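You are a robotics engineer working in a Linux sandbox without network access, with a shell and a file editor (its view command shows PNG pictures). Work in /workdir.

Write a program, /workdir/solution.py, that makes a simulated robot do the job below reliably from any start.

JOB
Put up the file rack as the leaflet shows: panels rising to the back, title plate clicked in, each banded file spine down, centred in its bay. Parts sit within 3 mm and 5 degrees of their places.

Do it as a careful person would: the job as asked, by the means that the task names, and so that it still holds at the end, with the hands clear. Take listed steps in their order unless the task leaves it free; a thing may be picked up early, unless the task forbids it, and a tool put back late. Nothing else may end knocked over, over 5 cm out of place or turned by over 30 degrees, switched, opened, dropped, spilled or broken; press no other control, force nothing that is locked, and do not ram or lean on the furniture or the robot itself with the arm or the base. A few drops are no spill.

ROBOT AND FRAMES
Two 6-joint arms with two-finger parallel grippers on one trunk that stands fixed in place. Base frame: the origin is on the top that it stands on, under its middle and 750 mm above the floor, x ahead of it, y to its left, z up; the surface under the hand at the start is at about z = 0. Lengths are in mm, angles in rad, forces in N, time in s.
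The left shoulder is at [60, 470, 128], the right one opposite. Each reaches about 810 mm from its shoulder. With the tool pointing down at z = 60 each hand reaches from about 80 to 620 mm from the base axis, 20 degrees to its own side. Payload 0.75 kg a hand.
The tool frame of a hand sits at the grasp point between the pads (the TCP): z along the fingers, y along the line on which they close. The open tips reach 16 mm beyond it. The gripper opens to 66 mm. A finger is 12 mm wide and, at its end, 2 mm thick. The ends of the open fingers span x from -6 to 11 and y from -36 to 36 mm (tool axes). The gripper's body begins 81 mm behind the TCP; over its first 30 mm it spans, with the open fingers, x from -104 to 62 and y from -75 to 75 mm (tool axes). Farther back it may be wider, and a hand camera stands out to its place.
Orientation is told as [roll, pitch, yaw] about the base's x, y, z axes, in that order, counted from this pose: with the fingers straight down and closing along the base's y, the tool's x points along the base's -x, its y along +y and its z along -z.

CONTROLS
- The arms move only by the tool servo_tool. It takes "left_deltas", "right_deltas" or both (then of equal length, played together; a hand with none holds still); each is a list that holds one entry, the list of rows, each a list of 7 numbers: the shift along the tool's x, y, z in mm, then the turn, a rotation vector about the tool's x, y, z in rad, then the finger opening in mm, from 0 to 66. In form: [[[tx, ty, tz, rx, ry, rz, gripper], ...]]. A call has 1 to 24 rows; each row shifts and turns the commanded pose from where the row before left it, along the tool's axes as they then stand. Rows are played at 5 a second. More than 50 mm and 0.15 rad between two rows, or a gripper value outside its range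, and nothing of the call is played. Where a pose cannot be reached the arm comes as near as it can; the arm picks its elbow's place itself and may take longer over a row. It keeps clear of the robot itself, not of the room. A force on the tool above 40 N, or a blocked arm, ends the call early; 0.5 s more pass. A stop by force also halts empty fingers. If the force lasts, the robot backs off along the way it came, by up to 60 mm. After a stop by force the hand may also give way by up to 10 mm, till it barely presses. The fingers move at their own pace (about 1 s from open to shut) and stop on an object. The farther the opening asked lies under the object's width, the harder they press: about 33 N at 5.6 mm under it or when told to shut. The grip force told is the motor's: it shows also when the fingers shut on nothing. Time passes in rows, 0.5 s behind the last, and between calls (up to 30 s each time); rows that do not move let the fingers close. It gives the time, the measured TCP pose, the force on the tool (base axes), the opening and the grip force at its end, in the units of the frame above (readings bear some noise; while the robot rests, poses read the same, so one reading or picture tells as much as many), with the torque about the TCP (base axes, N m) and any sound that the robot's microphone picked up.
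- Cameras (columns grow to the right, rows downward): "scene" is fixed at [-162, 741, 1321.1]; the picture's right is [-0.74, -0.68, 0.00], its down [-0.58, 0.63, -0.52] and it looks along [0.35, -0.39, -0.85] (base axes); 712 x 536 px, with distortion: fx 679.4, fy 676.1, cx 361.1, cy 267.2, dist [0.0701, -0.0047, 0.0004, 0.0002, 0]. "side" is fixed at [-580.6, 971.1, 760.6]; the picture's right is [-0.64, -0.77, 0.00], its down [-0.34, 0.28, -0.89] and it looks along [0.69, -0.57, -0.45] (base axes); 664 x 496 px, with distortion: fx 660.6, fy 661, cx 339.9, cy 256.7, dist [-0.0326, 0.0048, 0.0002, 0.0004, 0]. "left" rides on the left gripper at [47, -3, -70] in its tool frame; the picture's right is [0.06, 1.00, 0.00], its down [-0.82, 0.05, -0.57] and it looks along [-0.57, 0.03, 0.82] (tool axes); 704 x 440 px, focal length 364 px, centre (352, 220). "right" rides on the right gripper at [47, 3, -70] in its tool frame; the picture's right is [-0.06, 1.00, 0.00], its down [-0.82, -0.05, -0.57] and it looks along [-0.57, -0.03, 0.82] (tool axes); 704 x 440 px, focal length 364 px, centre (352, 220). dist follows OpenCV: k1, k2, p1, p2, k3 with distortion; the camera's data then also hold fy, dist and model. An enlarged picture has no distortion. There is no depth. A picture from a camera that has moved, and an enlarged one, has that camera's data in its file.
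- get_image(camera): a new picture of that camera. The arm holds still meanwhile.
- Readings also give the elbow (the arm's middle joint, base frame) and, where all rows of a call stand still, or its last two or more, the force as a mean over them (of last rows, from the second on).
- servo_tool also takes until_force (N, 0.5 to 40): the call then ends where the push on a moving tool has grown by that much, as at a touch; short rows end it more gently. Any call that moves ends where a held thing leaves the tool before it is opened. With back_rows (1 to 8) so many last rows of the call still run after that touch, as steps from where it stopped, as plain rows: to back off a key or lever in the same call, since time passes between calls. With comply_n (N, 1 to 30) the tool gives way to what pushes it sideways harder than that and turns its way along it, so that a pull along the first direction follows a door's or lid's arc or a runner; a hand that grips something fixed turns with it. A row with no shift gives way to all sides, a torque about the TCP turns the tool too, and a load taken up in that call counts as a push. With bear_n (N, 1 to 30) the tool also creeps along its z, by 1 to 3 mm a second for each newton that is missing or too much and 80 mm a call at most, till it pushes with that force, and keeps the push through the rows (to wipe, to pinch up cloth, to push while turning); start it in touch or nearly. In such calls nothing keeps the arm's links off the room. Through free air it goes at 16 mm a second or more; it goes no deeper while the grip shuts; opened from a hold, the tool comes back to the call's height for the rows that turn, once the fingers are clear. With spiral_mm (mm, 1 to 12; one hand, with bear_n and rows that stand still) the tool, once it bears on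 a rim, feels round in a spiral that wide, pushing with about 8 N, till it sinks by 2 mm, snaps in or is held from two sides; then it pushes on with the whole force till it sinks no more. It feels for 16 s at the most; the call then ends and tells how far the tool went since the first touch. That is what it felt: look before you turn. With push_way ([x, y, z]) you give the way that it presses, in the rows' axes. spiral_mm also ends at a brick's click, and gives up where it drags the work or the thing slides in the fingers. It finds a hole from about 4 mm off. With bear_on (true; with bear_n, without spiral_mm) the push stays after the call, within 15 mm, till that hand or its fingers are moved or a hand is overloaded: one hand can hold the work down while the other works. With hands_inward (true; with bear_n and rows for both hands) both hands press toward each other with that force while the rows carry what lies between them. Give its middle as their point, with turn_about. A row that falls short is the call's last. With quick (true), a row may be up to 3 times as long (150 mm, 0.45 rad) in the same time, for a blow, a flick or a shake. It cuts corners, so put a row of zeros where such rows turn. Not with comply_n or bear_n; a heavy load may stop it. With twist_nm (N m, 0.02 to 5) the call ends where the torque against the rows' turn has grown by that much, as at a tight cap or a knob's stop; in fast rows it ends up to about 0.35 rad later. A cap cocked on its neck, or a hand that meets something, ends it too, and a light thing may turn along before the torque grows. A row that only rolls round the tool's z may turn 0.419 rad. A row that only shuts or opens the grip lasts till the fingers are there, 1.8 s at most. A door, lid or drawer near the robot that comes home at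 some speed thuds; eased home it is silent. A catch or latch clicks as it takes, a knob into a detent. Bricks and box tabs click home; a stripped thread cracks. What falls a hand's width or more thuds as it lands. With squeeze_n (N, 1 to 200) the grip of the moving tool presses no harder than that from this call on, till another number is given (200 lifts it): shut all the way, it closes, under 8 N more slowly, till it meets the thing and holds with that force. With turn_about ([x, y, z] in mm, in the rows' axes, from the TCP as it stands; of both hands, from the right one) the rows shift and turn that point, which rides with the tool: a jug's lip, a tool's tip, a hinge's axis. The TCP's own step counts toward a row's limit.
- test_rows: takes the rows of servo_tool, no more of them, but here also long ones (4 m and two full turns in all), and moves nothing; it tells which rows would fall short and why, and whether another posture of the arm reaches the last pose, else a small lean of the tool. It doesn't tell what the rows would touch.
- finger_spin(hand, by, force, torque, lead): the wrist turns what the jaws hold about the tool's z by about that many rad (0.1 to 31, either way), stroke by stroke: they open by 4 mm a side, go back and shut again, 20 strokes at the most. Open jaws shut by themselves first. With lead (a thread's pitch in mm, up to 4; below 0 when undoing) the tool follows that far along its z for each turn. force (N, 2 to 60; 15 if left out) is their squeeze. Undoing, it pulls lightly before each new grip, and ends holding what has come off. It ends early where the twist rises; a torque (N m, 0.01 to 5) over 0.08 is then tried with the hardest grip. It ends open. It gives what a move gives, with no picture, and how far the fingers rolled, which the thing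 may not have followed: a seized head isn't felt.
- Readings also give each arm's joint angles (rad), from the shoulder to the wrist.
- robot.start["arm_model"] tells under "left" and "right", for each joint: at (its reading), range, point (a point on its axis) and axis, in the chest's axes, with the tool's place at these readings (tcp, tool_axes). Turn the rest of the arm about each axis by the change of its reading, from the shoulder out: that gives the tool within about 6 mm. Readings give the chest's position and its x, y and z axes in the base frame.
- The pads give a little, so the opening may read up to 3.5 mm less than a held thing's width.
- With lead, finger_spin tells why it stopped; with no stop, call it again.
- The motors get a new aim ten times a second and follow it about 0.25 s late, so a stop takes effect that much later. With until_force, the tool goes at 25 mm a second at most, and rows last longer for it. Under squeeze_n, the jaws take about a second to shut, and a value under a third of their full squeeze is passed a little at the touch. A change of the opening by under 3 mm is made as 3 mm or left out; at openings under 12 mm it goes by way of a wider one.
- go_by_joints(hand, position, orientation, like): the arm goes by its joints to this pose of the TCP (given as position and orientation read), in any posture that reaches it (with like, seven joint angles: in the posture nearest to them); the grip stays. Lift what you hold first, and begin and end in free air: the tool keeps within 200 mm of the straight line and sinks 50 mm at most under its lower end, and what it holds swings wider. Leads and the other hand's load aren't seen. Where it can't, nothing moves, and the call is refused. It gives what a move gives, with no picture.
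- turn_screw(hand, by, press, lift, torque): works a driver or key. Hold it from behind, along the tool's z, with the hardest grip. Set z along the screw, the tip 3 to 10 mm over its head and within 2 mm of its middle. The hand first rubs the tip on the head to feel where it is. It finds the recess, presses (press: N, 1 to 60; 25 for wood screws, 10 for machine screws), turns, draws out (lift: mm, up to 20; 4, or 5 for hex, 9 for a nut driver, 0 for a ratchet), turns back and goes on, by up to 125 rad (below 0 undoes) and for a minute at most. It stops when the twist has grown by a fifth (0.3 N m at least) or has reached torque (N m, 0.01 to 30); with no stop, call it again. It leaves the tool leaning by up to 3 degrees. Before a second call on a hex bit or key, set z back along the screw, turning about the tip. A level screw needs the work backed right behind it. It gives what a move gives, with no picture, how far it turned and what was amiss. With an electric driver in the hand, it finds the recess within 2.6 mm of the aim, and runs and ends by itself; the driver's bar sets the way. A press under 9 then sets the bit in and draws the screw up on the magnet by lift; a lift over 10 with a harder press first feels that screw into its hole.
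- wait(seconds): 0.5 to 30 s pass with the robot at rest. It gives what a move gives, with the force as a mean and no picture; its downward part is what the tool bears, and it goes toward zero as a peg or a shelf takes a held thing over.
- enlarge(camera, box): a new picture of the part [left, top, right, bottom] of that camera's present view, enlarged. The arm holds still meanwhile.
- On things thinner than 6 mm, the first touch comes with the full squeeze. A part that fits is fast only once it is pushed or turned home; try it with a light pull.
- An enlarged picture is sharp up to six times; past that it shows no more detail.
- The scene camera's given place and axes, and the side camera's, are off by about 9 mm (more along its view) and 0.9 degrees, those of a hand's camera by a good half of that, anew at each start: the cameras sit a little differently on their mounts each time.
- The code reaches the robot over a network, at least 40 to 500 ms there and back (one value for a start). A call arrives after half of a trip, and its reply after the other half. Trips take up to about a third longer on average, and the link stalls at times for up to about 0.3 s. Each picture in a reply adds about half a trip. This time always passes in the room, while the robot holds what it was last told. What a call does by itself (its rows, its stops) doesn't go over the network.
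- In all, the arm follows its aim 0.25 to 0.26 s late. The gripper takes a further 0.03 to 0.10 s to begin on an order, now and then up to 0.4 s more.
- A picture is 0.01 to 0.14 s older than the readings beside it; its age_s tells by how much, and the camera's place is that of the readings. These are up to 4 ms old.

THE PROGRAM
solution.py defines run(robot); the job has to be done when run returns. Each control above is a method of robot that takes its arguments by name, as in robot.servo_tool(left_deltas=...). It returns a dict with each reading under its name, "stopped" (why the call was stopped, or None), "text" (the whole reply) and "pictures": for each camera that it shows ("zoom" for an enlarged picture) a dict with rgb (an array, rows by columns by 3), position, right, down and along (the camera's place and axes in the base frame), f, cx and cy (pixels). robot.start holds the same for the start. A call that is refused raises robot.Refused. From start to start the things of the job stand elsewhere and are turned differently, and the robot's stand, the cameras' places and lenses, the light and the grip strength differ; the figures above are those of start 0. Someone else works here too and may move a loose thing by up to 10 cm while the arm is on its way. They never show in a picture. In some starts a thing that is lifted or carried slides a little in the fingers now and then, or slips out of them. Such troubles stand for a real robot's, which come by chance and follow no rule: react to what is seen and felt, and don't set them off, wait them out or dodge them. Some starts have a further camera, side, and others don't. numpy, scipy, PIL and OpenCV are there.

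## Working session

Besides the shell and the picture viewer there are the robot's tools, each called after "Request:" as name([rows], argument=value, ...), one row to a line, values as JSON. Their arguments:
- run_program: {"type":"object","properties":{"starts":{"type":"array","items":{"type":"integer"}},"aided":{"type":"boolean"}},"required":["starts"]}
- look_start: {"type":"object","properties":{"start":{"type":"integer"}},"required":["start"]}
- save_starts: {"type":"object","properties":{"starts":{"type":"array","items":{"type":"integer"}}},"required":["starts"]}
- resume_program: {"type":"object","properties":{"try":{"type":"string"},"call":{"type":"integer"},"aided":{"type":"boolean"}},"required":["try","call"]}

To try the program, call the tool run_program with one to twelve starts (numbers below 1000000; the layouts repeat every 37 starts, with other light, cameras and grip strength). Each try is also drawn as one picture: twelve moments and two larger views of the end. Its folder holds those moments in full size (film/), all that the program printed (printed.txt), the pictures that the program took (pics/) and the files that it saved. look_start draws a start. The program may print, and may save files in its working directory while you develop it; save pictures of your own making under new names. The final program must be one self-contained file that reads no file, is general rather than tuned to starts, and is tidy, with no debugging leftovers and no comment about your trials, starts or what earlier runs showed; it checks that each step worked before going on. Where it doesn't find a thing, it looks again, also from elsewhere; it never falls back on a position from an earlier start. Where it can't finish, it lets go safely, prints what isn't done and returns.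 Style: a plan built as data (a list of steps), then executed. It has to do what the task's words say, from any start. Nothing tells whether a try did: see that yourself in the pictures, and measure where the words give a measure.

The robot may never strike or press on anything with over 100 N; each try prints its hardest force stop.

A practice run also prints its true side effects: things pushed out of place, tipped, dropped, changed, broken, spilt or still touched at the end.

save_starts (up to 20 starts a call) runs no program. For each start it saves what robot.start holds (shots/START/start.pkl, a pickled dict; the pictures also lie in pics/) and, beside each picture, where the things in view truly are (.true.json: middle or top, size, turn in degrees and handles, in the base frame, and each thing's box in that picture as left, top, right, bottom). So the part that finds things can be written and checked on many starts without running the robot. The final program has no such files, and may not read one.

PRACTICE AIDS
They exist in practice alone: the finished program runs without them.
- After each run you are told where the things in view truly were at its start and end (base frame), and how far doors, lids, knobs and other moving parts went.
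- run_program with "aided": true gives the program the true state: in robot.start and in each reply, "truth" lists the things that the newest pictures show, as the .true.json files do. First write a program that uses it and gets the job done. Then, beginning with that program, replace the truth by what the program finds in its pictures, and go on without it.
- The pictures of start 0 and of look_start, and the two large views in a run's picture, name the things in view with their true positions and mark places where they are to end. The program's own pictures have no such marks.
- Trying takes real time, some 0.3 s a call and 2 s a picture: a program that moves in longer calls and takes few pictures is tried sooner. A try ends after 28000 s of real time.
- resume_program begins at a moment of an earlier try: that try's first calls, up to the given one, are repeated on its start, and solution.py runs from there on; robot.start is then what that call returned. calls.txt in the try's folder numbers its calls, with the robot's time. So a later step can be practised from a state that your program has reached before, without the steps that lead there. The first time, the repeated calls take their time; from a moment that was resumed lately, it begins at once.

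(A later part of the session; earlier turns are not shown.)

Request:
run_program(starts=[101,102,104,105,55,110], aided=true)

```text
start 101: the program ran to its end; ended at 1507 s after 752 calls; force stops 0; side effects: none; picture: runs/029_start101/film.png
truly, at the start (base frame, mm): slotted rack base middle [314.0, 105.0, 14.0], turned -91.0 degrees; lowest rack panel middle [345.0, 386.0, 50.0], turned -90.0 degrees; low rack panel middle [345.0, 518.0, 60.0], turned -90.0 degrees; medium rack panel middle [345.0, 342.0, 70.0], turned -90.0 degrees; tall rack panel middle [345.0, 474.0, 80.0], turned -90.0 degrees; tallest rack panel middle [345.0, 436.0, 90.0], turned -90.0 degrees; blue banded file middle [363.0, -199.0, 126.0], turned -101.0 degrees; orange banded file middle [383.0, -93.0, 126.0], turned -101.0 degrees; purple banded file middle [353.0, -253.0, 126.0], turned -101.0 degrees; yellow banded file middle [373.0, -146.0, 126.0], turned -101.0 degrees; title plate middle [220.0, 430.0, 25.0], turned -90.0 degrees; dusting cloth middle [333.0, -518.0, 83.0], its own corners [[461.0, -501.0, 75.0], [450.0, -487.0, 80.0], [452.0, -484.0, 86.0], [452.0, -510.0, 91.0]], 27% lying open; black-spined folder cover middle [411.0, -542.0, 63.0], turned to -0.0 degrees (shut 0.0, open 182.0); sky-blue folder cover middle [433.0, -541.0, 71.0], turned to -0.0 degrees (shut 0.0, open 182.0); panel holder middle [315.0, 430.0, 10.0], turned -90.0 degrees; sky-blue folder middle [439.0, -528.0, 68.0], turned -98.0 degrees
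truly, at the end (base frame, mm): slotted rack base middle [316.0, 138.0, 14.0], turned -90.0 degrees; lowest rack panel middle [256.0, 139.0, 53.0], turned 180.0 degrees; low rack panel middle [296.0, 138.0, 63.0], turned 180.0 degrees; medium rack panel middle [336.0, 138.0, 73.0], turned 180.0 degrees; tall rack panel middle [376.0, 138.0, 83.0], turned 180.0 degrees; tallest rack panel middle [416.0, 138.0, 93.0], turned 180.0 degrees; blue banded file middle [277.0, 139.0, 146.0], turned 0.0 degrees; orange banded file middle [317.0, 137.0, 146.0], turned 0.0 degrees; purple banded file middle [358.0, 137.0, 146.0], turned 0.0 degrees; yellow banded file middle [397.0, 137.0, 146.0], turned 0.0 degrees; title plate middle [212.0, 139.0, 33.0], turned -90.0 degrees; dusting cloth middle [333.0, -518.0, 83.0], its own corners [[461.0, -501.0, 75.0], [450.0, -487.0, 80.0], [452.0, -484.0, 86.0], [452.0, -510.0, 91.0]], 27% lying open; panel holder middle [315.0, 430.0, 10.0], turned -90.0 degrees; black-spined folder cover middle [411.0, -542.0, 63.0], turned to -0.0 degrees (shut 0.0, open 182.0); black-spined folder middle [416.0, -529.0, 54.0], turned -98.0 degrees; sky-blue folder cover middle [433.0, -541.0, 71.0], turned to -0.0 degrees (shut 0.0, open 182.0)
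truly, parts that move: black-spined folder cover turns from 0 (shut) to 182 (open) degrees: -0 at the start, -0 to -0 on the way, -0 at the end; sky-blue folder cover turns from 0 (shut) to 182 (open) degrees: -0 at the start, -0 to -0 on the way, -0 at the end; stationery drawer slides from 0 (shut) to 270 (open) mm: 0 at the start, 0 to 0 on the way, 0 at the end
Could not put in the 90 mm panel: the 90 mm panel or the base is not where it should be.
Could not put in the orange file: the orange file does not stand in the middle of its bay.
The rack is put up.

start 102: the program ran to its end; ended at 1366 s after 697 calls; force stops 0; side effects: none; picture: runs/029_start102/film.png
truly, at the start (base frame, mm): slotted rack base middle [318.0, 200.0, 14.0], turned -88.0 degrees; lowest rack panel middle [345.0, 486.0, 50.0], turned -90.0 degrees; low rack panel middle [345.0, 618.0, 60.0], turned -90.0 degrees; medium rack panel middle [345.0, 442.0, 70.0], turned -90.0 degrees; tall rack panel middle [345.0, 574.0, 80.0], turned -90.0 degrees; tallest rack panel middle [345.0, 536.0, 90.0], turned -90.0 degrees; blue banded file middle [393.0, -104.0, 126.0], turned -82.0 degrees; orange banded file middle [379.0, 3.0, 126.0], turned -82.0 degrees; purple banded file middle [400.0, -158.0, 126.0], turned -82.0 degrees; yellow banded file middle [386.0, -51.0, 126.0], turned -82.0 degrees; title plate middle [220.0, 530.0, 25.0], turned -90.0 degrees; dusting cloth middle [333.0, -418.0, 83.0], its own corners [[461.0, -401.0, 75.0], [450.0, -387.0, 80.0], [452.0, -384.0, 86.0], [452.0, -410.0, 91.0]], 27% lying open; black-spined folder cover middle [411.0, -442.0, 63.0], turned to -0.0 degrees (shut 0.0, open 182.0); sky-blue folder cover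 middle [433.0, -441.0, 71.0], turned to -0.0 degrees (shut 0.0, open 182.0); video adapter box flap middle [319.0, -672.0, 118.0], turned to 0.0 degrees (shut 0.0, open 165.0); sky-blue folder middle [439.0, -428.0, 68.0], turned -98.0 degrees
truly, at the end (base frame, mm): slotted rack base middle [319.0, 232.0, 14.0], turned -89.0 degrees; lowest rack panel middle [259.0, 231.0, 53.0], turned -179.0 degrees; low rack panel middle [299.0, 232.0, 63.0], turned -179.0 degrees; medium rack panel middle [341.0, 232.0, 73.0], turned -179.0 degrees; tall rack panel middle [379.0, 232.0, 83.0], turned -179.0 degrees; tallest rack panel middle [419.0, 232.0, 93.0], turned -180.0 degrees; blue banded file middle [279.0, 231.0, 146.0], turned 1.0 degrees; orange banded file middle [320.0, 232.0, 146.0], turned 0.0 degrees; purple banded file middle [360.0, 232.0, 146.0], turned 1.0 degrees; yellow banded file middle [399.0, 232.0, 146.0], turned 0.0 degrees; title plate middle [215.0, 231.0, 33.0], turned -90.0 degrees; dusting cloth middle [333.0, -418.0, 83.0], its own corners [[461.0, -401.0, 75.0], [450.0, -387.0, 80.0], [452.0, -384.0, 86.0], [452.0, -410.0, 91.0]], 27% lying open; black-spined folder cover middle [411.0, -442.0, 63.0], turned to -0.0 degrees (shut 0.0, open 182.0); sky-blue folder cover middle [433.0, -441.0, 71.0], turned to -0.0 degrees (shut 0.0, open 182.0); sky-blue folder middle [439.0, -428.0, 68.0], turned -98.0 degrees; black-spined folder middle [416.0, -429.0, 54.0], turned -98.0 degrees
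truly, parts that move: black-spined folder cover turns from 0 (shut) to 182 (open) degrees: -0 at the start, -0 to -0 on the way, -0 at the end; sky-blue folder cover turns from 0 (shut) to 182 (open) degrees: -0 at the start, -0 to -0 on the way, -0 at the end; video adapter box flap turns from 0 (shut) to 165 (open) degrees: 0 at the start, 0 to 0 on the way, 0 at the end; stationery drawer slides from 0 (shut) to 270 (open) mm: 0 at the start, 0 to 0 on the way, 0 at the end
Could not make room for the files: the base is not where it was.
Could not put in the purple file: the purple file does not stand in the middle of its bay.
The rack is put up.

start 104: the program ran to its end; ended at 1353 s after 644 calls; force stops 0; side effects: none; picture: runs/029_start104/film.png
truly, at the start (base frame, mm): slotted rack base middle [320.0, 210.0, 14.0], turned -90.0 degrees; lowest rack panel middle [345.0, 486.0, 50.0], turned -90.0 degrees; low rack panel middle [345.0, 618.0, 60.0], turned -90.0 degrees; medium rack panel middle [345.0, 442.0, 70.0], turned -90.0 degrees; tall rack panel middle [345.0, 574.0, 80.0], turned -90.0 degrees; tallest rack panel middle [345.0, 536.0, 90.0], turned -90.0 degrees; blue banded file middle [384.0, -110.0, 126.0], turned -73.0 degrees; orange banded file middle [353.0, -6.0, 126.0], turned -73.0 degrees; purple banded file middle [400.0, -161.0, 126.0], turned -73.0 degrees; yellow banded file middle [369.0, -58.0, 126.0], turned -73.0 degrees; title plate middle [220.0, 530.0, 25.0], turned -90.0 degrees; dusting cloth middle [333.0, -418.0, 83.0], its own corners [[461.0, -401.0, 75.0], [450.0, -387.0, 80.0], [452.0, -384.0, 86.0], [452.0, -410.0, 91.0]], 27% lying open; panel holder middle [315.0, 530.0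, 10.0], turned -90.0 degrees; black-spined folder cover middle [411.0, -442.0, 63.0], turned to -0.0 degrees (shut 0.0, open 182.0); sky-blue folder cover middle [433.0, -441.0, 71.0], turned to -0.0 degrees (shut 0.0, open 182.0); video adapter box flap middle [319.0, -672.0, 118.0], turned to 0.0 degrees (shut 0.0, open 165.0)
truly, at the end (base frame, mm): slotted rack base middle [319.0, 240.0, 14.0], turned -90.0 degrees; lowest rack panel middle [259.0, 239.0, 53.0], turned 180.0 degrees; low rack panel middle [299.0, 239.0, 63.0], turned 180.0 degrees; medium rack panel middle [339.0, 239.0, 73.0], turned 180.0 degrees; tall rack panel middle [379.0, 239.0, 83.0], turned 180.0 degrees; tallest rack panel middle [419.0, 239.0, 93.0], turned 180.0 degrees; blue banded file middle [281.0, 239.0, 146.0], turned 0.0 degrees; orange banded file middle [321.0, 239.0, 146.0], turned 0.0 degrees; purple banded file middle [360.0, 239.0, 146.0], turned 0.0 degrees; yellow banded file middle [399.0, 239.0, 146.0], turned 0.0 degrees; title plate middle [215.0, 240.0, 33.0], turned -90.0 degrees; dusting cloth middle [333.0, -418.0, 83.0], its own corners [[461.0, -401.0, 75.0], [450.0, -387.0, 80.0], [452.0, -384.0, 86.0], [452.0, -410.0, 91.0]], 27% lying open; black-spined folder cover middle [411.0, -442.0, 63.0], turned to -0.0 degrees (shut 0.0, open 182.0); sky-blue folder cover middle [433.0, -441.0, 71.0], turned to -0.0 degrees (shut 0.0, open 182.0); sky-blue folder middle [439.0, -428.0, 68.0], turned -98.0 degrees; black-spined folder middle [416.0, -429.0, 54.0], turned -98.0 degrees
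truly, parts that move: black-spined folder cover turns from 0 (shut) to 182 (open) degrees: -0 at the start, -0 to -0 on the way, -0 at the end; sky-blue folder cover turns from 0 (shut) to 182 (open) degrees: -0 at the start, -0 to -0 on the way, -0 at the end; video adapter box flap turns from 0 (shut) to 165 (open) degrees: 0 at the start, 0 to 0 on the way, 0 at the end; stationery drawer slides from 0 (shut) to 270 (open) mm: 0 at the start, 0 to 0 on the way, 0 at the end
Could not put in the 170 mm panel: the 170 mm panel or the base is not where it should be.
The rack is put up.

start 105: the program ran to its end; ended at 1159 s after 573 calls; force stops 0; side effects: none; picture: runs/029_start105/film.png
truly, at the start (base frame, mm): slotted rack base middle [320.0, 210.0, 14.0], turned -90.0 degrees; lowest rack panel middle [345.0, 486.0, 50.0], turned -90.0 degrees; low rack panel middle [345.0, 618.0, 60.0], turned -90.0 degrees; medium rack panel middle [345.0, 442.0, 70.0], turned -90.0 degrees; tall rack panel middle [345.0, 574.0, 80.0], turned -90.0 degrees; tallest rack panel middle [345.0, 536.0, 90.0], turned -90.0 degrees; blue banded file middle [390.0, -124.0, 126.0], turned -80.0 degrees; orange banded file middle [372.0, -18.0, 126.0], turned -80.0 degrees; purple banded file middle [399.0, -178.0, 126.0], turned -80.0 degrees; yellow banded file middle [381.0, -71.0, 126.0], turned -80.0 degrees; title plate middle [220.0, 530.0, 25.0], turned -90.0 degrees; dusting cloth middle [333.0, -418.0, 83.0], its own corners [[461.0, -401.0, 75.0], [450.0, -387.0, 80.0], [452.0, -384.0, 86.0], [452.0, -410.0, 91.0]], 27% lying open; black-spined folder cover middle [411.0, -442.0, 63.0], turned to -0.0 degrees (shut 0.0, open 182.0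); sky-blue folder cover middle [433.0, -441.0, 71.0], turned to -0.0 degrees (shut 0.0, open 182.0); video adapter box flap middle [319.0, -672.0, 118.0], turned to 0.0 degrees (shut 0.0, open 165.0); sky-blue folder middle [439.0, -428.0, 68.0], turned -98.0 degrees
truly, at the end (base frame, mm): slotted rack base middle [319.0, 216.0, 14.0], turned -90.0 degrees; lowest rack panel middle [259.0, 215.0, 53.0], turned 180.0 degrees; low rack panel middle [299.0, 215.0, 63.0], turned -180.0 degrees; medium rack panel middle [339.0, 215.0, 73.0], turned 180.0 degrees; tall rack panel middle [379.0, 215.0, 83.0], turned 180.0 degrees; tallest rack panel middle [419.0, 215.0, 93.0], turned 180.0 degrees; blue banded file middle [280.0, 215.0, 146.0], turned 0.0 degrees; orange banded file middle [321.0, 215.0, 146.0], turned 0.0 degrees; purple banded file middle [360.0, 215.0, 146.0], turned 0.0 degrees; yellow banded file middle [401.0, 215.0, 146.0], turned 0.0 degrees; title plate middle [215.0, 216.0, 33.0], turned -90.0 degrees; dusting cloth middle [333.0, -418.0, 83.0], its own corners [[461.0, -401.0, 75.0], [450.0, -387.0, 80.0], [452.0, -384.0, 86.0], [452.0, -410.0, 91.0]], 27% lying open; black-spined folder cover middle [411.0, -442.0, 63.0], turned to -0.0 degrees (shut 0.0, open 182.0); sky-blue folder cover middle [433.0, -441.0, 71.0], turned to -0.0 degrees (shut 0.0, open 182.0); sky-blue folder middle [439.0, -428.0, 68.0], turned -98.0 degrees; black-spined folder middle [416.0, -429.0, 54.0], turned -98.0 degrees
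truly, parts that move: black-spined folder cover turns from 0 (shut) to 182 (open) degrees: -0 at the start, -0 to -0 on the way, -0 at the end; sky-blue folder cover turns from 0 (shut) to 182 (open) degrees: -0 at the start, -0 to -0 on the way, -0 at the end; video adapter box flap turns from 0 (shut) to 165 (open) degrees: 0 at the start, 0 to 0 on the way, 0 at the end; stationery drawer slides from 0 (shut) to 270 (open) mm: 0 at the start, 0 to 0 on the way, 0 at the end
The rack is put up.

start 55: the program ran to its end; ended at 1574 s after 743 calls; force stops 0; side effects: none; picture: runs/029_start55/film.png
truly, at the start (base frame, mm): slotted rack base middle [320.0, 10.0, 14.0], turned -90.0 degrees; lowest rack panel middle [345.0, 286.0, 50.0], turned -90.0 degrees; low rack panel middle [345.0, 418.0, 60.0], turned -90.0 degrees; medium rack panel middle [345.0, 242.0, 70.0], turned -90.0 degrees; tall rack panel middle [345.0, 374.0, 80.0], turned -90.0 degrees; tallest rack panel middle [345.0, 336.0, 90.0], turned -90.0 degrees; blue banded file middle [338.0, -299.0, 126.0], turned -90.0 degrees; orange banded file middle [338.0, -191.0, 126.0], turned -90.0 degrees; purple banded file middle [338.0, -353.0, 126.0], turned -90.0 degrees; yellow banded file middle [338.0, -245.0, 126.0], turned -90.0 degrees; title plate middle [220.0, 330.0, 25.0], turned -90.0 degrees; panel holder middle [315.0, 330.0, 10.0], turned -90.0 degrees; file rack leaflet middle [554.0, 280.0, 133.0], turned -90.0 degrees; folder stand middle [338.0, -272.0, 25.0], turned -90.0 degrees; document envelope middle [694.0, -34.0, 186.0], turned -88.0 degrees; document envelope middle [718.0, -33.0, 181.0], turned -88.0 degrees
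truly, at the end (base frame, mm): slotted rack base middle [319.0, 38.0, 14.0], turned -91.0 degrees; lowest rack panel middle [259.0, 39.0, 53.0], turned 179.0 degrees; low rack panel middle [299.0, 38.0, 63.0], turned 179.0 degrees; medium rack panel middle [339.0, 38.0, 73.0], turned 179.0 degrees; tall rack panel middle [379.0, 37.0, 83.0], turned 179.0 degrees; tallest rack panel middle [418.0, 37.0, 93.0], turned 179.0 degrees; blue banded file middle [281.0, 38.0, 146.0], turned -1.0 degrees; orange banded file middle [321.0, 37.0, 146.0], turned -1.0 degrees; purple banded file middle [359.0, 37.0, 146.0], turned -1.0 degrees; yellow banded file middle [399.0, 37.0, 146.0], turned -1.0 degrees; title plate middle [215.0, 40.0, 33.0], turned -91.0 degrees; dusting cloth middle [333.0, -618.0, 83.0], its own corners [[461.0, -602.0, 75.0], [450.0, -587.0, 80.0], [452.0, -584.0, 86.0], [451.0, -610.0, 91.0]], 27% lying open; panel holder middle [315.0, 330.0, 10.0], turned -90.0 degrees; folder stand middle [338.0, -272.0, 25.0], turned -90.0 degrees; black-spined folder middle [416.0, -629.0, 54.0], turned -98.0 degrees; sky-blue folder middle [439.0, -629.0, 68.0], turned -98.0 degrees
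truly, parts that move: black-spined folder cover turns from 0 (shut) to 182 (open) degrees: -0 at the start, -0 to -0 on the way, -0 at the end; stationery drawer slides from 0 (shut) to 270 (open) mm: 0 at the start, 0 to 0 on the way, 0 at the end
Could not fetch the yellow file: the right arm was stopped: stopped in row 16 (right hand): the held thing left the tool; the comm
Could not put in the purple file: the purple file does not stand in the middle of its bay.
The rack is put up.

start 110: the program ran to its end; ended at 1281 s after 578 calls; force stops 0; side effects: none; picture: runs/029_start110/film.png
truly, at the start (base frame, mm): slotted rack base middle [311.0, 16.0, 14.0], turned -91.0 degrees; lowest rack panel middle [345.0, 286.0, 50.0], turned -90.0 degrees; low rack panel middle [345.0, 418.0, 60.0], turned -90.0 degrees; medium rack panel middle [345.0, 242.0, 70.0], turned -90.0 degrees; tall rack panel middle [345.0, 374.0, 80.0], turned -90.0 degrees; tallest rack panel middle [345.0, 336.0, 90.0], turned -90.0 degrees; blue banded file middle [425.0, -319.0, 126.0], turned -82.0 degrees; orange banded file middle [410.0, -212.0, 126.0], turned -82.0 degrees; purple banded file middle [433.0, -372.0, 126.0], turned -82.0 degrees; yellow banded file middle [418.0, -265.0, 126.0], turned -82.0 degrees; title plate middle [220.0, 330.0, 25.0], turned -90.0 degrees; file rack leaflet middle [550.0, 265.0, 133.0], turned -89.0 degrees; panel holder middle [315.0, 330.0, 10.0], turned -90.0 degrees; folder stand middle [422.0, -292.0, 25.0], turned -82.0 degrees; document envelope middle [694.0, -34.0, 186.0], turned -88.0 degrees; document envelope middle [718.0, -33.0, 181.0], turned -88.0 degrees
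truly, at the end (base frame, mm): slotted rack base middle [311.0, 16.0, 14.0], turned -91.0 degrees; lowest rack panel middle [251.0, 16.0, 53.0], turned 179.0 degrees; low rack panel middle [291.0, 16.0, 63.0], turned 179.0 degrees; medium rack panel middle [331.0, 15.0, 73.0], turned 179.0 degrees; tall rack panel middle [371.0, 14.0, 83.0], turned 179.0 degrees; tallest rack panel middle [411.0, 15.0, 93.0], turned 179.0 degrees; blue banded file middle [272.0, 16.0, 146.0], turned -1.0 degrees; orange banded file middle [310.0, 16.0, 146.0], turned -1.0 degrees; purple banded file middle [351.0, 15.0, 146.0], turned -1.0 degrees; yellow banded file middle [392.0, 15.0, 146.0], turned -1.0 degrees; title plate middle [207.0, 17.0, 33.0], turned -91.0 degrees; dusting cloth middle [333.0, -618.0, 83.0], its own corners [[461.0, -602.0, 75.0], [450.0, -587.0, 80.0], [452.0, -584.0, 86.0], [451.0, -610.0, 91.0]], 27% lying open; panel holder middle [315.0, 330.0, 10.0], turned -90.0 degrees; folder stand middle [422.0, -292.0, 25.0], turned -82.0 degrees; black-spined folder middle [416.0, -629.0, 54.0], turned -98.0 degrees; sky-blue folder middle [439.0, -629.0, 68.0], turned -98.0 degrees
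truly, parts that move: black-spined folder cover turns from 0 (shut) to 182 (open) degrees: -0 at the start, -0 to -0 on the way, -0 at the end; stationery drawer slides from 0 (shut) to 270 (open) mm: 0 at the start, 0 to 0 on the way, 0 at the end; sky-blue folder cover turns from 0 (shut) to 182 (open) degrees: -0 at the start, -0 to -0 on the way, -0 at the end
The rack is put up.
```

```bash
cd /workdir; ls runs | tail -7; for s in 101 102; do echo "##### $s"; cut -c1-170 runs/029_start$s/dev.txt | grep -v "^   #" | head -330; done
```

```text
028_start57
029_start101
029_start102
029_start104
029_start105
029_start110
029_start55
##### 101
== find the base 0 0 0.0 1
  cal [0.98 0.96 0.99 0.97 0.98 0.92 0.98 0.93 0.94 0.95] [ 0.97  0.2  -0.5  -1.26  0.21 -1.08] [-0.58  0.25 -0.53  1.21  0.22  0.4 ]
  cal base err [ 4.7 -0.7]
== find the files 0 28 64.5 12
  files [0.04 0.11 0.01 0.08] [0.   0.78 0.75 0.79 0.72]
  found yellow err [-5.2 -3.1 -0.2] t0
  found purple err [-3.9 -1.3 -0.2] t0
  found orange err [-4.3 -2.9 -0.5] t0
  found blue f err [-5.5 -2.5 -0.3] t0
== find the panels 0 38 79.6 15
  panels (2, 3, 0, 4, 1) [0.93 0.91 0.92 0.89 0.9  0.97]
  found 170 mm err [-3.2  1.6  0.3] t4
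  found 150 mm err [-3.2  2.2  0.3] t0
  found 130 mm err [-3.3  2.   0.4] t0
  found 110 mm err [-2.8  2.2 -0. ] t0
  found 90 mm  err [-3.2  2.1  0.3] t0
== find the title plate 0 46 91.0 18
  found title  sh 0.00/0.87 err [-3.2 -0.4 -0.2] t0
== mark off the rest of the desk 0 50 106.5 25
== make room for the files 0 50 106.5 25
  room base sh 0.94/0.94 err [ 6.8 -0.5]
    room [ 0. 42.] [-1.14 -2.31  1.91]
    room 33.0 [-0.39 43.24 -2.27]
  post base sh 0.97/0.97 err [5.1 0.3]
== put in the 170 mm panel 0 70 147.4 25
  hover [1.] 170 mm sh 0.00/1.00 err [-2.9  2.1  0.1] t4
  post base sh 0.97/0.97 err [ 4.8 -0. ]
  watch 170 mm sh 0.88/0.82 err [-1.  -0.7  1.6] t4 fault [ 0.71  0.03 51.62] [-0.39 -3.71 -0.24]
    enter [ 2.51 -0.14 22.99] [ 3.81 -0.29 15.85] [ 3.81 -0.29 15.85]
    level [ 0.08 -0.06 10.02]
    in [2.36 2.45 1.98]
  watch 170 mm sh 0.89/0.95 err [-1.  -1.3  1.7] t0 lean 0 fault [ 1.06 -0.92  1.67] [ 0.   -0.09 -0.06]
== make room for the files 0 106 211.0 31
== put in the 150 mm panel 0 106 211.0 31
  hover [1.] 150 mm sh 0.00/1.00 err [-2.1  3.2 -0.1] t0
  post base sh 0.97/0.97 err [ 3.9 -1.1]
  watch 150 mm sh 0.93/0.94 err [-0.4 -1.4  1.2] t4 fault [ 1.2  -1.32 53.22] [-0.25 -3.85  0.2 ]
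    enter [ 3.65 -0.16 22.54] [ 3.32 -0.12 15.61] [ 3.32 -0.12 15.61]
    level [-0.71 -0.32 10.18]
    in [1.4  0.75 1.4 ]
  watch 150 mm sh 0.92/0.97 err [ 0.  -1.2  1.4] t3 lean 03 fault [ 1.2  -2.96  1.35] [ 2.7  -0.06 -0.18]
== put in the 130 mm panel 0 141 276.0 36
  hover [1.] 130 mm sh 0.00/1.00 err [-1.4  1.7  0.1] t0
  post base sh 0.94/0.94 err [ 3.6 -0.8]
  watch 130 mm sh 0.89/0.95 err [-0.1 -0.7 -0. ] t4 fault [ 2.34 -2.05 51.99] [-0.1  -3.61 -0.56]
    enter [ 4.38 -0.51 23.36] [ 4.33 -0.13 15.79] [ 4.33 -0.13 15.79]
    level [ 0.05 -0.61 11.36]
    in [0.77 1.02 0.65]
  watch 130 mm sh 0.94/0.98 err [-0.3 -0.7  1.5] t0 lean 000 fault [ 1.32 -0.29  1.48] [ 0.12 -0.17 -0.17]
== put in the 110 mm panel 0 173 337.4 43
  hover [1.] 110 mm sh 0.00/1.00 err [-1.6  2.6 -0.2] t0
  post base sh 0.89/0.89 err [ 3.5 -1.1]
  watch 110 mm sh 0.87/0.95 err [-0.4 -0.2 -0.2] t4 fault [ 0.63 -1.36 50.83] [ 0.19 -3.78 -0.53]
    enter [ 4.58  0.06 24.16] [ 4.8   0.25 14.66] [ 4.8   0.25 14.66]
    level [-0.75 -0.73 10.68]
    in [-0.05  0.52  0.17]
  watch 110 mm sh 0.89/0.97 err [-0.2 -0.3  0.4] t0 lean 0000 fault [ 0.62 -0.21  0.39] [-0.07 -0.08 -0.16]
== put in the 90 mm panel 0 209 405.3 51
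  hover [1.] 90 mm  sh 0.00/1.00 err [-0.1  2.2 -0.1] t0
  post base sh 0.96/0.96 err [ 4.4 -1. ]
  watch 90 mm  sh 0.94/0.87 err [ 0.7  0.7 -1.8] t3 fault [ 2.58  0.79 49.2 ] [ 0.18 -2.9   0.33]
    enter [ 3.7  -0.23 22.82] [ 4.68  0.32 14.19] [ 4.68  0.32 14.19]
    level [-1.66  1.73 14.54]
    in [-0.18  3.26  5.7 ]
  watch 90 mm  sh 0.87/0.48 err [-0.  -0.  -5.1] t9 lean 00009 fault [-4.62 -0.03  3.87] [ 0.01 -0.78 -0.01]
Could not put in the 90 mm panel: the 90 mm panel or the base is not where it should be.
== put in the 90 mm panel 1 244 475.9 60
  post base sh 0.72/0.72 err [ 3.1 -1.9]
  POST base sh 0.70/0.70 err [ 3.  -1.7]
  watch 90 mm  sh 0.88/0.99 err [-0.2  0.5 -0.1] t9 fault [-5.3  -0.25  8.93] [-0.39 -8.88 -0.24]
  post base sh 0.96/0.96 err [ 3.3 -2.6]
  post base sh 0.96/0.96 err [ 3.3 -2.7]
  watch 90 mm  sh 0.96/0.97 err [-0.5  0.7  0.4] t4 fault [ 3.53 -1.48 53.38] [ 0.46 -4.07 -0.6 ]
    enter [ 3.38 -0.01 23.26] [ 4.36 -0.43 15.69] [ 4.36 -0.43 15.69]
    level [ 0.15 -0.11 10.98]
    in [2.13 0.68 1.04]
  watch 90 mm  sh 0.96/0.97 err [-0.4  0.3  0.1] t0 lean 00000 fault [-0.11 -0.37  0.07] [-0.05 -0.22  0.02]
== put in the title plate 0 286 553.8 74
  hover [1.] title  sh 0.00/1.00 err [-0.9 -0.8 -0.2] t0
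  post base sh 0.84/0.84 err [4.3 0.3]
  watch title  sh 0.93/0.99 err [ 0.4  1.7 -1. ] t3 fault [-2.17 -0.33 40.04] [ 0.36 -3.1  -0.06]
    enter [ 4.62 -0.59 14.34] [4.73 0.92 7.93] [4.73 0.92 7.93]
    level [-0.87  0.65  3.78]
    press 4 55.0 [ 0.2  3.  10.7]
    press 8 53.9 [-0.3  5.  22.3]
  watch title  sh 0.94/0.93 err [ 0.3  0.3 -1.2] t0 lean 00000 fault [-1.25  0.59 -1.18] [-0.81  0.02 -0.2 ]
== click the title plate in 0 319 609.6 80
== straighten the panels 0 319 609.6 80
  post base sh 0.96/0.96 err [ 3.4 -0.7]
  watch 170 mm sh 0.91/0.94 err [0.7 1.6 0.1] t0 lean 00000 fault [-1.69  0.66  0.14] [0.05 0.01 0.18]
  watch 150 mm sh 0.86/1.00 err [ 0.2 -0.3 -0.3] t0 lean 00000 fault [ 0.24  0.15 -0.34] [ 0.07  0.08 -0.05]
== fetch the yellow file 0 334 636.7 86
  hover [0.96 1.   0.87] yellow sh 0.00/0.96 err [-3.7 -2.9  0.4] t0
    stand [ 4.67 -1.3   2.57] [-0.28 -0.91  0.01]
== put in the yellow file 0 359 703.6 95
  hover [1.   0.65 0.72 0.83] yellow sh 0.00/1.00 err [ 3.4  0.3 -0.7] t0
  post base sh 0.84/0.84 err [ 2.1 -0.7]
  watch yellow sh 0.95/0.96 err [ 1.3 -0.6 -0.3] t1 fault [13.76  2.72 37.16] [1.27 0.15 0.07]
    down [-0.95 -1.73 -0.73] [-0.48  0.37  0.27]
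  watch yellow sh 0.97/0.97 err [ 0.4 -0.7 -0.7] t1 lean 00000 fault [-0.17 -1.37 -0.16] [-0.68  0.01  0.18]
    down [-1.22 -0.18 -0.31] [-0.08  0.25  0.12]
  watch yellow sh 0.96/0.99 err [ 0.1 -0.4 -0.7] t1 lean 00000 fault [-0.82 -0.12 -0.17] [-0.1   0.01  0.13]
  watch yellow sh 0.96/0.98 err [ 0.2 -0.6 -0.7] t0 lean 00000 fault [-0.92 -1.26 -0.25] [ 0.48 -0.    0.21]
== fetch the purple file 0 411 801.9 118
  hover [0.8 1. ] purple sh 0.00/0.80 err [-3.  -1.  -0.5] t0
    stand [ 3.75 -1.39  1.42] [-0.19 -0.65 -0.08]
== put in the purple file 0 434 867.0 125
  hover [0.96 0.76 0.76] purple sh 0.00/0.96 err [ 4.8  0.6 -0.9] t0
  post base sh 0.92/0.92 err [ 3.1 -0.7]
  watch purple sh 0.94/0.89 err [ 0.7 -1.3 -0.1] t1 fault [15.02  2.46 41.35] [0.96 0.22 0.08]
  watch purple sh 0.99/0.90 err [ 0.4 -0.4 -0.2] t1 fault [-0.13  0.62 20.34] [ 0.04 -0.14 -0.35]
    down [-0.75 -0.39 -2.32] [-0.11  0.19  0.13]
  watch purple sh 0.99/0.94 err [ 0.3 -0.2 -0.7] t1 lean 00000 fault [-0.17 -0.34 -0.17] [-0.73  0.01  0.13]
    down [-2.07 -0.36 -0.37] [-0.29  0.49  0.04]
  watch purple sh 0.99/0.97 err [ 0.1 -0.1 -0.7] t1 lean 00000 fault [-1.26 -1.05 -0.22] [-0.47  0.    0.15]
    down [-0.57 -1.69 -0.18] [-0.36  0.21 -0.1 ]
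  watch purple sh 0.98/0.97 err [-0.4  0.1 -0.7] t1 lean 00000 fault [-0.11 -1.58 -0.23] [-0.21  0.01 -0.11]
    down [-1.24 -0.71 -0.42] [-0.21  0.28  0.02]
  watch purple sh 0.98/0.95 err [-0.5  0.7 -0.8] t1 lean 00000 fault [-0.63 -0.47 -0.28] [-0.35 -0.   -0.05]
  watch purple sh 0.98/0.97 err [-0.2  0.7 -0.7] t0 lean 00000 fault [-0.64 -1.77 -0.21] [ 0.38 -0.01 -0.04]
== fetch the orange file 0 513 1014.8 164
  hover [0.98 0.8 ] orange sh 0.00/0.98 err [ 1.5 -4.2  0.6] t0
    stand [ 6.88 -1.65  2.69] [-0.21 -1.47 -0.02]
== put in the orange file 0 535 1077.3 171
  hover [1.  0.8] orange sh 0.00/1.00 err [ 7.4  1.9 -0.6] t0
  post base sh 0.74/0.74 err [2.1 1.5]
  POST base sh 0.96/0.96 err [ 2.2 -0.9]
  watch orange sh 0.95/0.96 err [ 1.3 -0.4 -0.6] t1 fault [ 9.54  2.73 39.85] [ 1.55  0.22 -0.51]
  watch orange sh 0.98/0.93 err [ 0.1 -0.5  0.3] t0 fault [-0.47  1.92 18.83] [ 0.22  0.04 -0.24]
    down [-0.59 -1.23 -1.9 ] [-0.15  0.2   0.54]
  watch orange sh 0.93/0.97 err [-0.   0.1 -0.7] t1 lean 00000 fault [ 0.06 -1.97 -0.2 ] [-0.9   0.01  0.77]
    down [-2.14  0.09 -0.34] [-0.11  0.45  0.12]
  watch orange sh 0.93/1.00 err [-0.3 -0.5 -0.7] t0 lean 00000 fault [-1.5   0.33 -0.22] [-0.08  0.02  0.12]
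    down [-1.51 -1.21  0.02] [-0.14  0.39  0.04]
  watch orange sh 0.95/0.99 err [ 0.1 -0.  -0.6] t0 lean 00000 fault [-1.04 -1.05 -0.14] [-0.08 -0.    0.05]
    down [-1.62 -0.87 -0.38] [-0.18  0.33  0.09]
  watch orange sh 0.98/0.98 err [ 0.4 -0.2 -0.5] t1 lean 00000 fault [-1.21 -1.37 -0.05] [-0.16 -0.01 -0.01]
  watch orange sh 0.95/0.99 err [-0.1  0.  -0.7] t0 lean 00000 fault [-0.97 -2.88 -0.24] [0.32 0.   0.05]
Could not put in the orange file: the orange file does not stand in the middle of its bay.
== put in the orange file 1 614 1229.0 210
  post base sh 0.48/0.48 err [ 1.7 -0.2]
  POST base sh 0.88/0.88 err [ 2.4 -1.6]
  watch orange sh 0.95/0.98 err [ 0.4  0.  -1.3] t0 fault [-0.93 -3.39 -0.79] [ 0.45 -0.06  0.05]
  post base sh 0.97/0.97 err [ 2.4 -0.7]
  watch orange sh 0.97/0.93 err [-0.4  0.1 -1.4] t1 fault [ 1.07 -1.62 19.07] [-0.13 -0.61  0.36]
    down [-1.53  0.39  0.28] [-0.01  0.47  0.02]
  watch orange sh 0.98/0.99 err [ 0.4  0.  -0.6] t0 lean 00000 fault [ 0.    1.64 -0.09] [ 0.85 -0.01 -0.23]
    down [-1.26 -0.62  0.03] [-0.1   0.29  0.17]
  watch orange sh 0.95/0.97 err [ 0.4  0.2 -0.5] t1 lean 00000 fault [-0.84 -0.36 -0.04] [0.13 0.02 0.12]
  watch orange sh 0.95/0.98 err [ 0.6  0.2 -0.7] t0 lean 00000 fault [-0.77 -1.58 -0.18] [0.68 0.   0.16]
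== fetch the blue file 0 670 1329.0 236
  hover [0.87] blue f sh 0.00/0.87 err [ 0.3 -2.7  1.9] t0
    stand [ 4.99 -0.76  3.88] [-0.33 -1.38  0.05]
== put in the blue file 0 692 1390.4 242
  hover [0.98] blue f sh 0.00/0.98 err [ 6.7  4.5 -0.7] t0
  post base sh 0.97/0.97 err [ 1.5 -0.2]
  watch blue f sh 0.96/0.87 err [ 0.8 -0.8  0.2] t1 fault [11.1   3.22 40.69] [ 1.2   0.48 -0.46]
  watch blue f sh 0.93/0.84 err [ 0.8 -0.4  0.3] t0 fault [-0.74  0.23 17.75] [ 0.4  -0.23 -0.2 ]
    down [-2.01 -0.19 -0.75] [-0.22  0.46 -0.29]
  watch blue f sh 0.92/0.82 err [ 1.4 -0.6 -1.4] t1 lean 00000 fault [-2.2  -0.42  0.05] [-0.58  0.02 -0.15]
    down [-1.27 -0.15 -1.19] [-0.09  0.18  0.19]
  watch blue f sh 0.89/0.82 err [ 1.  -0.1 -0.5] t1 lean 00000 fault [ 0.54  0.03 -0.05] [0.01 0.   0.04]
  watch blue f sh 0.91/0.85 err [ 0.9  0.  -0.6] t0 lean 00000 fault [ 0.74 -1.89 -0.09] [0.95 0.01 0.1 ]
== clear the hands 0 749 1491.3 265
The rack is put up.
##### 102
== find the base 0 0 0.0 1
  cal [0.93 0.97 0.95 0.97 0.94 0.95 0.96 0.93 0.97 0.98] [ 0.44  0.1  -0.44 -0.48  1.32 -2.27] [-1.   -0.01  0.19  2.02  1.11  0.55]
  cal base err [-0.3  0.1]
== find the files 0 25 58.3 12
  files [0.11 0.13 0.01 0.05] [0.   0.79 0.83 0.77 0.81]
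  found yellow err [-2.  -2.  -0.2] t0
  found purple err [-0.7 -1.5 -0.5] t0
  found orange err [-2.4 -3.3 -0.5] t0
  found blue f err [-1.9 -2.  -0.5] t0
== find the panels 0 35 74.0 15
  panels (2, 3, 0, 4, 1) [1.   0.95 0.98 0.95 0.95 0.98]
  found 170 mm err [-3.2  0.8 -0.1] t4
  found 150 mm err [-3.4  1.4 -0. ] t0
  found 130 mm err [-2.6  1.1  0. ] t0
  found 110 mm err [-3.8  1.5  0.1] t0
  found 90 mm  err [-2.8  1.3  0.2] t0
== find the title plate 0 43 84.8 18
  found title  sh 0.00/0.96 err [-0.4 -0.6 -1. ] t0
== mark off the rest of the desk 0 47 98.3 23
== make room for the files 0 47 98.3 23
  room base sh 0.32/0.32 err [60.  40.5]
Could not make room for the files: the base is not where it was.
== make room for the files 1 56 118.5 24
  post base sh 0.24/0.24 err [60.9 40.2]
  POST base sh 1.00/1.00 err [-0.3 -0.1]
  post base sh 1.00/1.00 err [0.4 0.8]
  room base sh 0.85/0.85 err [-0.2 -0.1]
    room [59.35 71.83] [ 0.11 -0.97 -0.41]
    room 33.1 [60.33 75.01 -2.47]
  post base sh 1.00/1.00 err [-0.1  0.8]
== put in the 170 mm panel 0 79 167.3 27
  hover [1.] 170 mm sh 0.00/1.00 err [-2.1 -0.   0.2] t4
  post base sh 1.00/1.00 err [-0.   0.2]
  watch 170 mm sh 0.99/0.96 err [-0.1 -0.8  1.3] t4 fault [-2.1   0.94 53.27] [ 0.06 -4.18 -0.34]
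    enter [ 4.66 -0.27 23.96] [ 4.28 -0.58 15.22] [ 4.28 -0.58 15.22]
    level [-0.26 -0.21 11.74]
    in [0.24 1.19 1.29]
  watch 170 mm sh 0.99/0.93 err [-0.3 -0.9  1.3] t0 lean 0 fault [ 0.74 -0.32  1.31] [ 0.02 -0.13 -0.29]
== make room for the files 0 115 228.9 31
== put in the 150 mm panel 0 115 228.9 31
  hover [0.87] 150 mm sh 0.00/0.87 err [-2.6  2.   0.4] t0
  post base sh 1.00/1.00 err [-0.3  0. ]
  watch 150 mm sh 0.94/0.93 err [-0.5 -1.2  1.7] t4 fault [-1.22  0.48 50.72] [-0.3  -4.34 -0.28]
    enter [ 4.7   0.19 23.25] [ 4.19 -0.35 14.43] [ 4.19 -0.35 14.43]
    level [ 0.04 -0.55 11.88]
    in [0.85 2.96 1.86]
  watch 150 mm sh 0.99/0.97 err [-0.2 -1.6  1.9] t0 lean 00 fault [ 1.14 -0.21  1.87] [ 0.   -0.   -0.11]
== put in the 130 mm panel 0 148 289.2 36
  hover [0.94] 130 mm sh 0.00/0.94 err [-1.8  1.   0.3] t0
  post base sh 1.00/1.00 err [-0.3  0.2]
  watch 130 mm sh 0.98/0.93 err [ 0.4 -0.9  1.8] t4 fault [-1.92  1.37 48.8 ] [-0.07 -4.29 -0.15]
    enter [ 3.26 -0.34 22.76] [ 4.61 -0.26 15.61] [ 4.61 -0.26 15.61]
    level [0.08 0.08 9.95]
    in [0.26 2.88 1.03]
  watch 130 mm sh 0.98/0.97 err [ 0.3 -0.2  0.8] t2 lean 002 fault [0.42 2.34 0.82] [-2.25 -0.1   0.08]
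== put in the 110 mm panel 0 181 352.1 43
  hover [0.97] 110 mm sh 0.00/0.97 err [-2.2  1.1  0.2] t0
  post base sh 1.00/1.00 err [-0.6  0.3]
  watch 110 mm sh 0.97/0.84 err [-0.7  0.6  2.8] t4 fault [-2.7   0.35 54.85] [-0.6  -2.73  0.42]
    enter [ 3.73  0.01 23.47] [ 4.75 -1.18 14.8 ] [ 4.75 -1.18 14.8 ]
    level [-3.81  1.53 16.56]
  watch 110 mm sh 0.95/0.79 err [-0.9  2.6 -3.6] t7 fault [ 0.2   1.07 48.35] [-0.27 -6.97 -0.22]
  watch 110 mm sh 0.97/0.95 err [ 0.7 -0.8  1.2] t4 fault [ 3.59  1.64 43.22] [ 0.52 -3.73 -1.04]
    enter [ 4.45  0.78 23.13] [ 3.77  0.24 15.27] [ 3.77  0.24 15.27]
    level [-0.12  0.2  11.38]
    in [0.19 1.99 1.11]
  watch 110 mm sh 0.96/0.95 err [0.1 0.1 0.4] t0 lean 0020 fault [-0.27  0.11  0.43] [-0.18 -0.04  0.18]
== put in the 90 mm panel 0 235 449.5 55
  hover [1.] 90 mm  sh 0.00/1.00 err [-0.7  0.9  0.7] t0
  post base sh 1.00/1.00 err [-0.5  0.4]
  watch 90 mm  sh 1.00/0.96 err [ 0.7 -0.1  0.7] t4 fault [ 0.72  1.71 44.7 ] [-0.25 -3.88 -0.18]
    enter [ 4.11  0.29 22.75] [ 3.04  0.28 16.25] [ 3.04  0.28 16.25]
    level [-1.33  0.71 11.14]
    in [-0.61  0.92  0.15]
  watch 90 mm  sh 0.99/0.99 err [0.  0.2 0.4] t0 lean 00200 fault [0.54 0.02 0.41] [-0.15 -0.06 -0.  ]
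== put in the title plate 0 269 512.4 62
  hover [0.82] title  sh 0.00/0.82 err [-4.2 -0.7 -1.1] t0
  post base sh 0.85/0.85 err [0.  2.2]
  watch title  sh 0.96/0.99 err [ 1.3  1.2 -0. ] t4 fault [-1.32  4.6  45.98] [-1.   -3.96  0.12]
    enter [ 4.5   0.01 14.79] [4.38 1.08 8.16] [4.38 1.08 8.16]
    level [-0.85  1.35  3.69]
    press 4 49.7 [ 1.6  6.4 21.9]
  watch title  sh 0.95/0.99 err [0.1 1.3 0.2] t0 lean 00200 fault [-0.62  0.41  0.17] [-0.57  0.23 -0.1 ]
== click the title plate in 0 295 557.5 67
== straighten the panels 0 295 557.5 67
  post base sh 1.00/1.00 err [-0.6  0.5]
  watch 170 mm sh 0.97/0.99 err [ 0.4 -0.6 -0. ] t0 lean 00200 fault [ 0.46  0.42 -0.03] [-0.21  0.   -0.17]
  watch 150 mm sh 0.99/0.98 err [ 0.4 -0.7 -0.1] t0 lean 00200 fault [ 0.13  0.35 -0.08] [-0.09  0.03 -0.03]
== fetch the yellow file 0 310 583.9 73
  hover [0.93 0.84 0.86] yellow sh 0.00/0.93 err [-2.2 -2.5  0.7] t0
    stand [3.97 0.69 4.32] [-0.06 -1.14  0.15]
== put in the yellow file 0 332 641.5 79
  hover [0.91] yellow sh 0.00/0.91 err [-1.3  3.5  1.4] t0
  post base sh 0.99/0.99 err [-1.6  0.8]
  watch yellow sh 0.98/0.97 err [ 0.4 -0.8  0. ] t0 fault [14.11 -0.56 34.53] [ 0.52 -0.35  0.29]
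    down [-0.53 -0.83  0.39] [-0.1   0.18  0.2 ]
  watch yellow sh 0.99/1.00 err [ 0.3 -0.6 -0.4] t0 lean 00200 fault [-0.82 -0.3   0.06] [-0.35  0.01 -0.11]
    down [-1.04  1.6  -0.09] [-0.13  0.47  0.09]
  watch yellow sh 0.98/1.00 err [ 0.1  0.3 -0.4] t0 lean 00200 fault [0.02 1.89 0.1 ] [ 0.2   0.01 -0.07]
    down [-4.27 -0.04  0.12] [0.02 1.06 0.02]
  watch yellow sh 0.99/0.97 err [ 0.4 -0.3 -0.5] t0 lean 00200 fault [-2.5   0.58 -0.03] [0.21 0.02 0.05]
    down [-1.18  0.21 -0.09] [-0.01  0.3   0.15]
  watch yellow sh 0.97/0.97 err [ 0.7 -0.3 -0.5] t0 lean 00200 fault [-0.71  0.35  0.03] [-0.01  0.01  0.06]
  watch yellow sh 0.98/0.98 err [-0.  -0.3 -0.5] t0 lean 00200 fault [-0.76  0.01 -0.01] [0.24 0.02 0.1 ]
== fetch the purple file 0 408 776.3 113
  hover [0.96 0.98] purple sh 0.00/0.96 err [ 0.8 -4.4 -0.1] t0
    stand [5.5  1.65 8.64] [ 0.23 -1.5  -0.09]
== put in the purple file 0 431 837.4 118
  hover [1.] purple sh 0.00/1.00 err [-0.8  4.  -0.3] t0
  post base sh 0.99/0.99 err [-1.4  1.1]
  watch purple sh 0.96/0.88 err [ 0.3 -1.4  0. ] t0 fault [11.13 -1.44 37.5 ] [ 0.31 -0.02  0.  ]
  watch purple sh 0.97/0.91 err [ 0.7 -0.9  1.7] t1 fault [-0.34  1.3  21.24] [ 0.13  0.12 -0.02]
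    down [-2.02 -1.78 -0.15] [-0.33  0.46  0.26]
  watch purple sh 0.99/0.99 err [ 0.8 -1.  -0.3] t1 lean 00200 fault [-1.51 -1.8   0.22] [-0.43 -0.    0.17]
    down [-0.88 -1.68  0.11] [-0.23  0.36  0.36]
  watch purple sh 0.99/0.99 err [ 0.2  0.2 -0.4] t0 lean 00200 fault [-0.46 -1.2   0.14] [-0.03  0.    0.17]
    down [-2.4  -0.29  0.04] [-0.03  0.63  0.09]
  watch purple sh 0.99/0.89 err [ 0.7 -0.4 -0.3] t0 lean 00200 fault [-0.98  0.26  0.17] [ 0.13 -0.   -0.02]
    down [-1.48 -1.43  0.46] [-0.31  0.54  0.06]
  watch purple sh 0.98/0.99 err [ 0.5 -0.  -0.3] t1 lean 00200 fault [-0.61 -1.53  0.15] [-0.11 -0.01  0.12]
  watch purple sh 0.99/0.99 err [ 0.7  0.1 -0.3] t0 lean 00200 fault [-0.66 -2.66  0.18] [0.43 0.   0.12]
Could not put in the purple file: the purple file does not stand in the middle of its bay.
== put in the purple file 1 512 986.1 157
  post base sh 0.95/0.95 err [-1.8  0.7]
  watch purple sh 0.96/0.99 err [ 0.3 -0.1  0.6] t0 fault [-0.7  -2.3   1.08] [0.5  0.04 0.04]
  post base sh 0.98/0.98 err [-1.7  1.3]
  watch purple sh 0.99/0.96 err [-0.8 -1.1  1.5] t0 fault [ 0.4  -3.18 23.01] [ 0.79 -0.06 -0.3 ]
    down [-1.61 -1.79  2.18] [-0.76  0.76  0.24]
  watch purple sh 0.99/0.92 err [ 0.1  0.2 -0.3] t1 lean 00200 fault [-0.44 -0.09  0.23] [-0.13  0.    0.06]
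  watch purple sh 0.98/1.00 err [ 0.1  0.2 -0.3] t0 lean 00200 fault [-0.51 -1.05  0.15] [0.32 0.   0.09]
== fetch the orange file 0 556 1061.7 180
  hover [1.   0.92] orange sh 0.00/1.00 err [-0.3 -5.  -0.4] t0
    stand [ 4.47 -0.23  6.33] [-0.04 -1.23 -0.13]
== put in the orange file 0 577 1123.4 189
  hover [0.95] orange sh 0.00/0.95 err [ 0.7 -0.   1.2] t0
  post base sh 0.99/0.99 err [-2.1  1.2]
  watch orange sh 0.97/0.89 err [ 0.5 -0.6  0.9] t1 fault [18.37  1.24 29.4 ] [ 0.92 -0.63 -0.04]
  watch orange sh 0.95/0.88 err [ 1.4 -1.   0.3] t0 fault [ 0.97  0.6  18.8 ] [ 0.41 -0.33 -0.13]
    down [-2.02 -0.   -0.83] [-0.19  0.5  -0.21]
  watch orange sh 0.97/0.87 err [ 1.1 -0.6 -0.4] t1 lean 00200 fault [-0.57 -0.12  0.1 ] [-0.28 -0.02 -0.2 ]
  watch orange sh 0.99/0.85 err [ 1.1 -0.5 -0.4] t0 lean 00200 fault [-0.49 -2.08  0.07] [ 0.7  -0.02 -0.19]
== fetch the blue file 0 626 1211.8 212
  hover [0.96] blue f sh 0.00/0.96 err [ 2.  -4.2  0.3] t0
    stand [ 1.76 -0.3   3.69] [-0.18 -0.69  0.4 ]
== put in the blue file 0 646 1267.8 216
  hover [0.95] blue f sh 0.00/0.95 err [ 1.   3.3 -0.1] t0
  post base sh 1.00/1.00 err [-1.8  1. ]
  watch blue f sh 0.98/0.85 err [ 2.3 -0.5  0.6] t0 fault [14.83 -1.42 38.1 ] [ 0.87 -0.01  0.26]
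    down [-1.92 -0.44  0.67] [-0.11  0.44  0.2 ]
  watch blue f sh 0.99/0.85 err [ 1.6  0.2 -0.3] t1 lean 00200 fault [-1.49 -0.6   0.15] [-0.2  -0.03  0.24]
    down [-0.74 -0.59  0.12] [-0.15  0.17  0.12]
  watch blue f sh 0.99/0.85 err [ 1.3  0.2 -0.4] t1 lean 00200 fault [-0.57 -0.31  0.13] [ 0.12 -0.03  0.05]
  watch blue f sh 1.00/0.86 err [ 1.7  0.2 -0.4] t0 lean 00200 fault [-0.6  -1.71  0.09] [ 0.76 -0.03  0.04]
== clear the hands 0 694 1351.3 235
The rack is put up.
```

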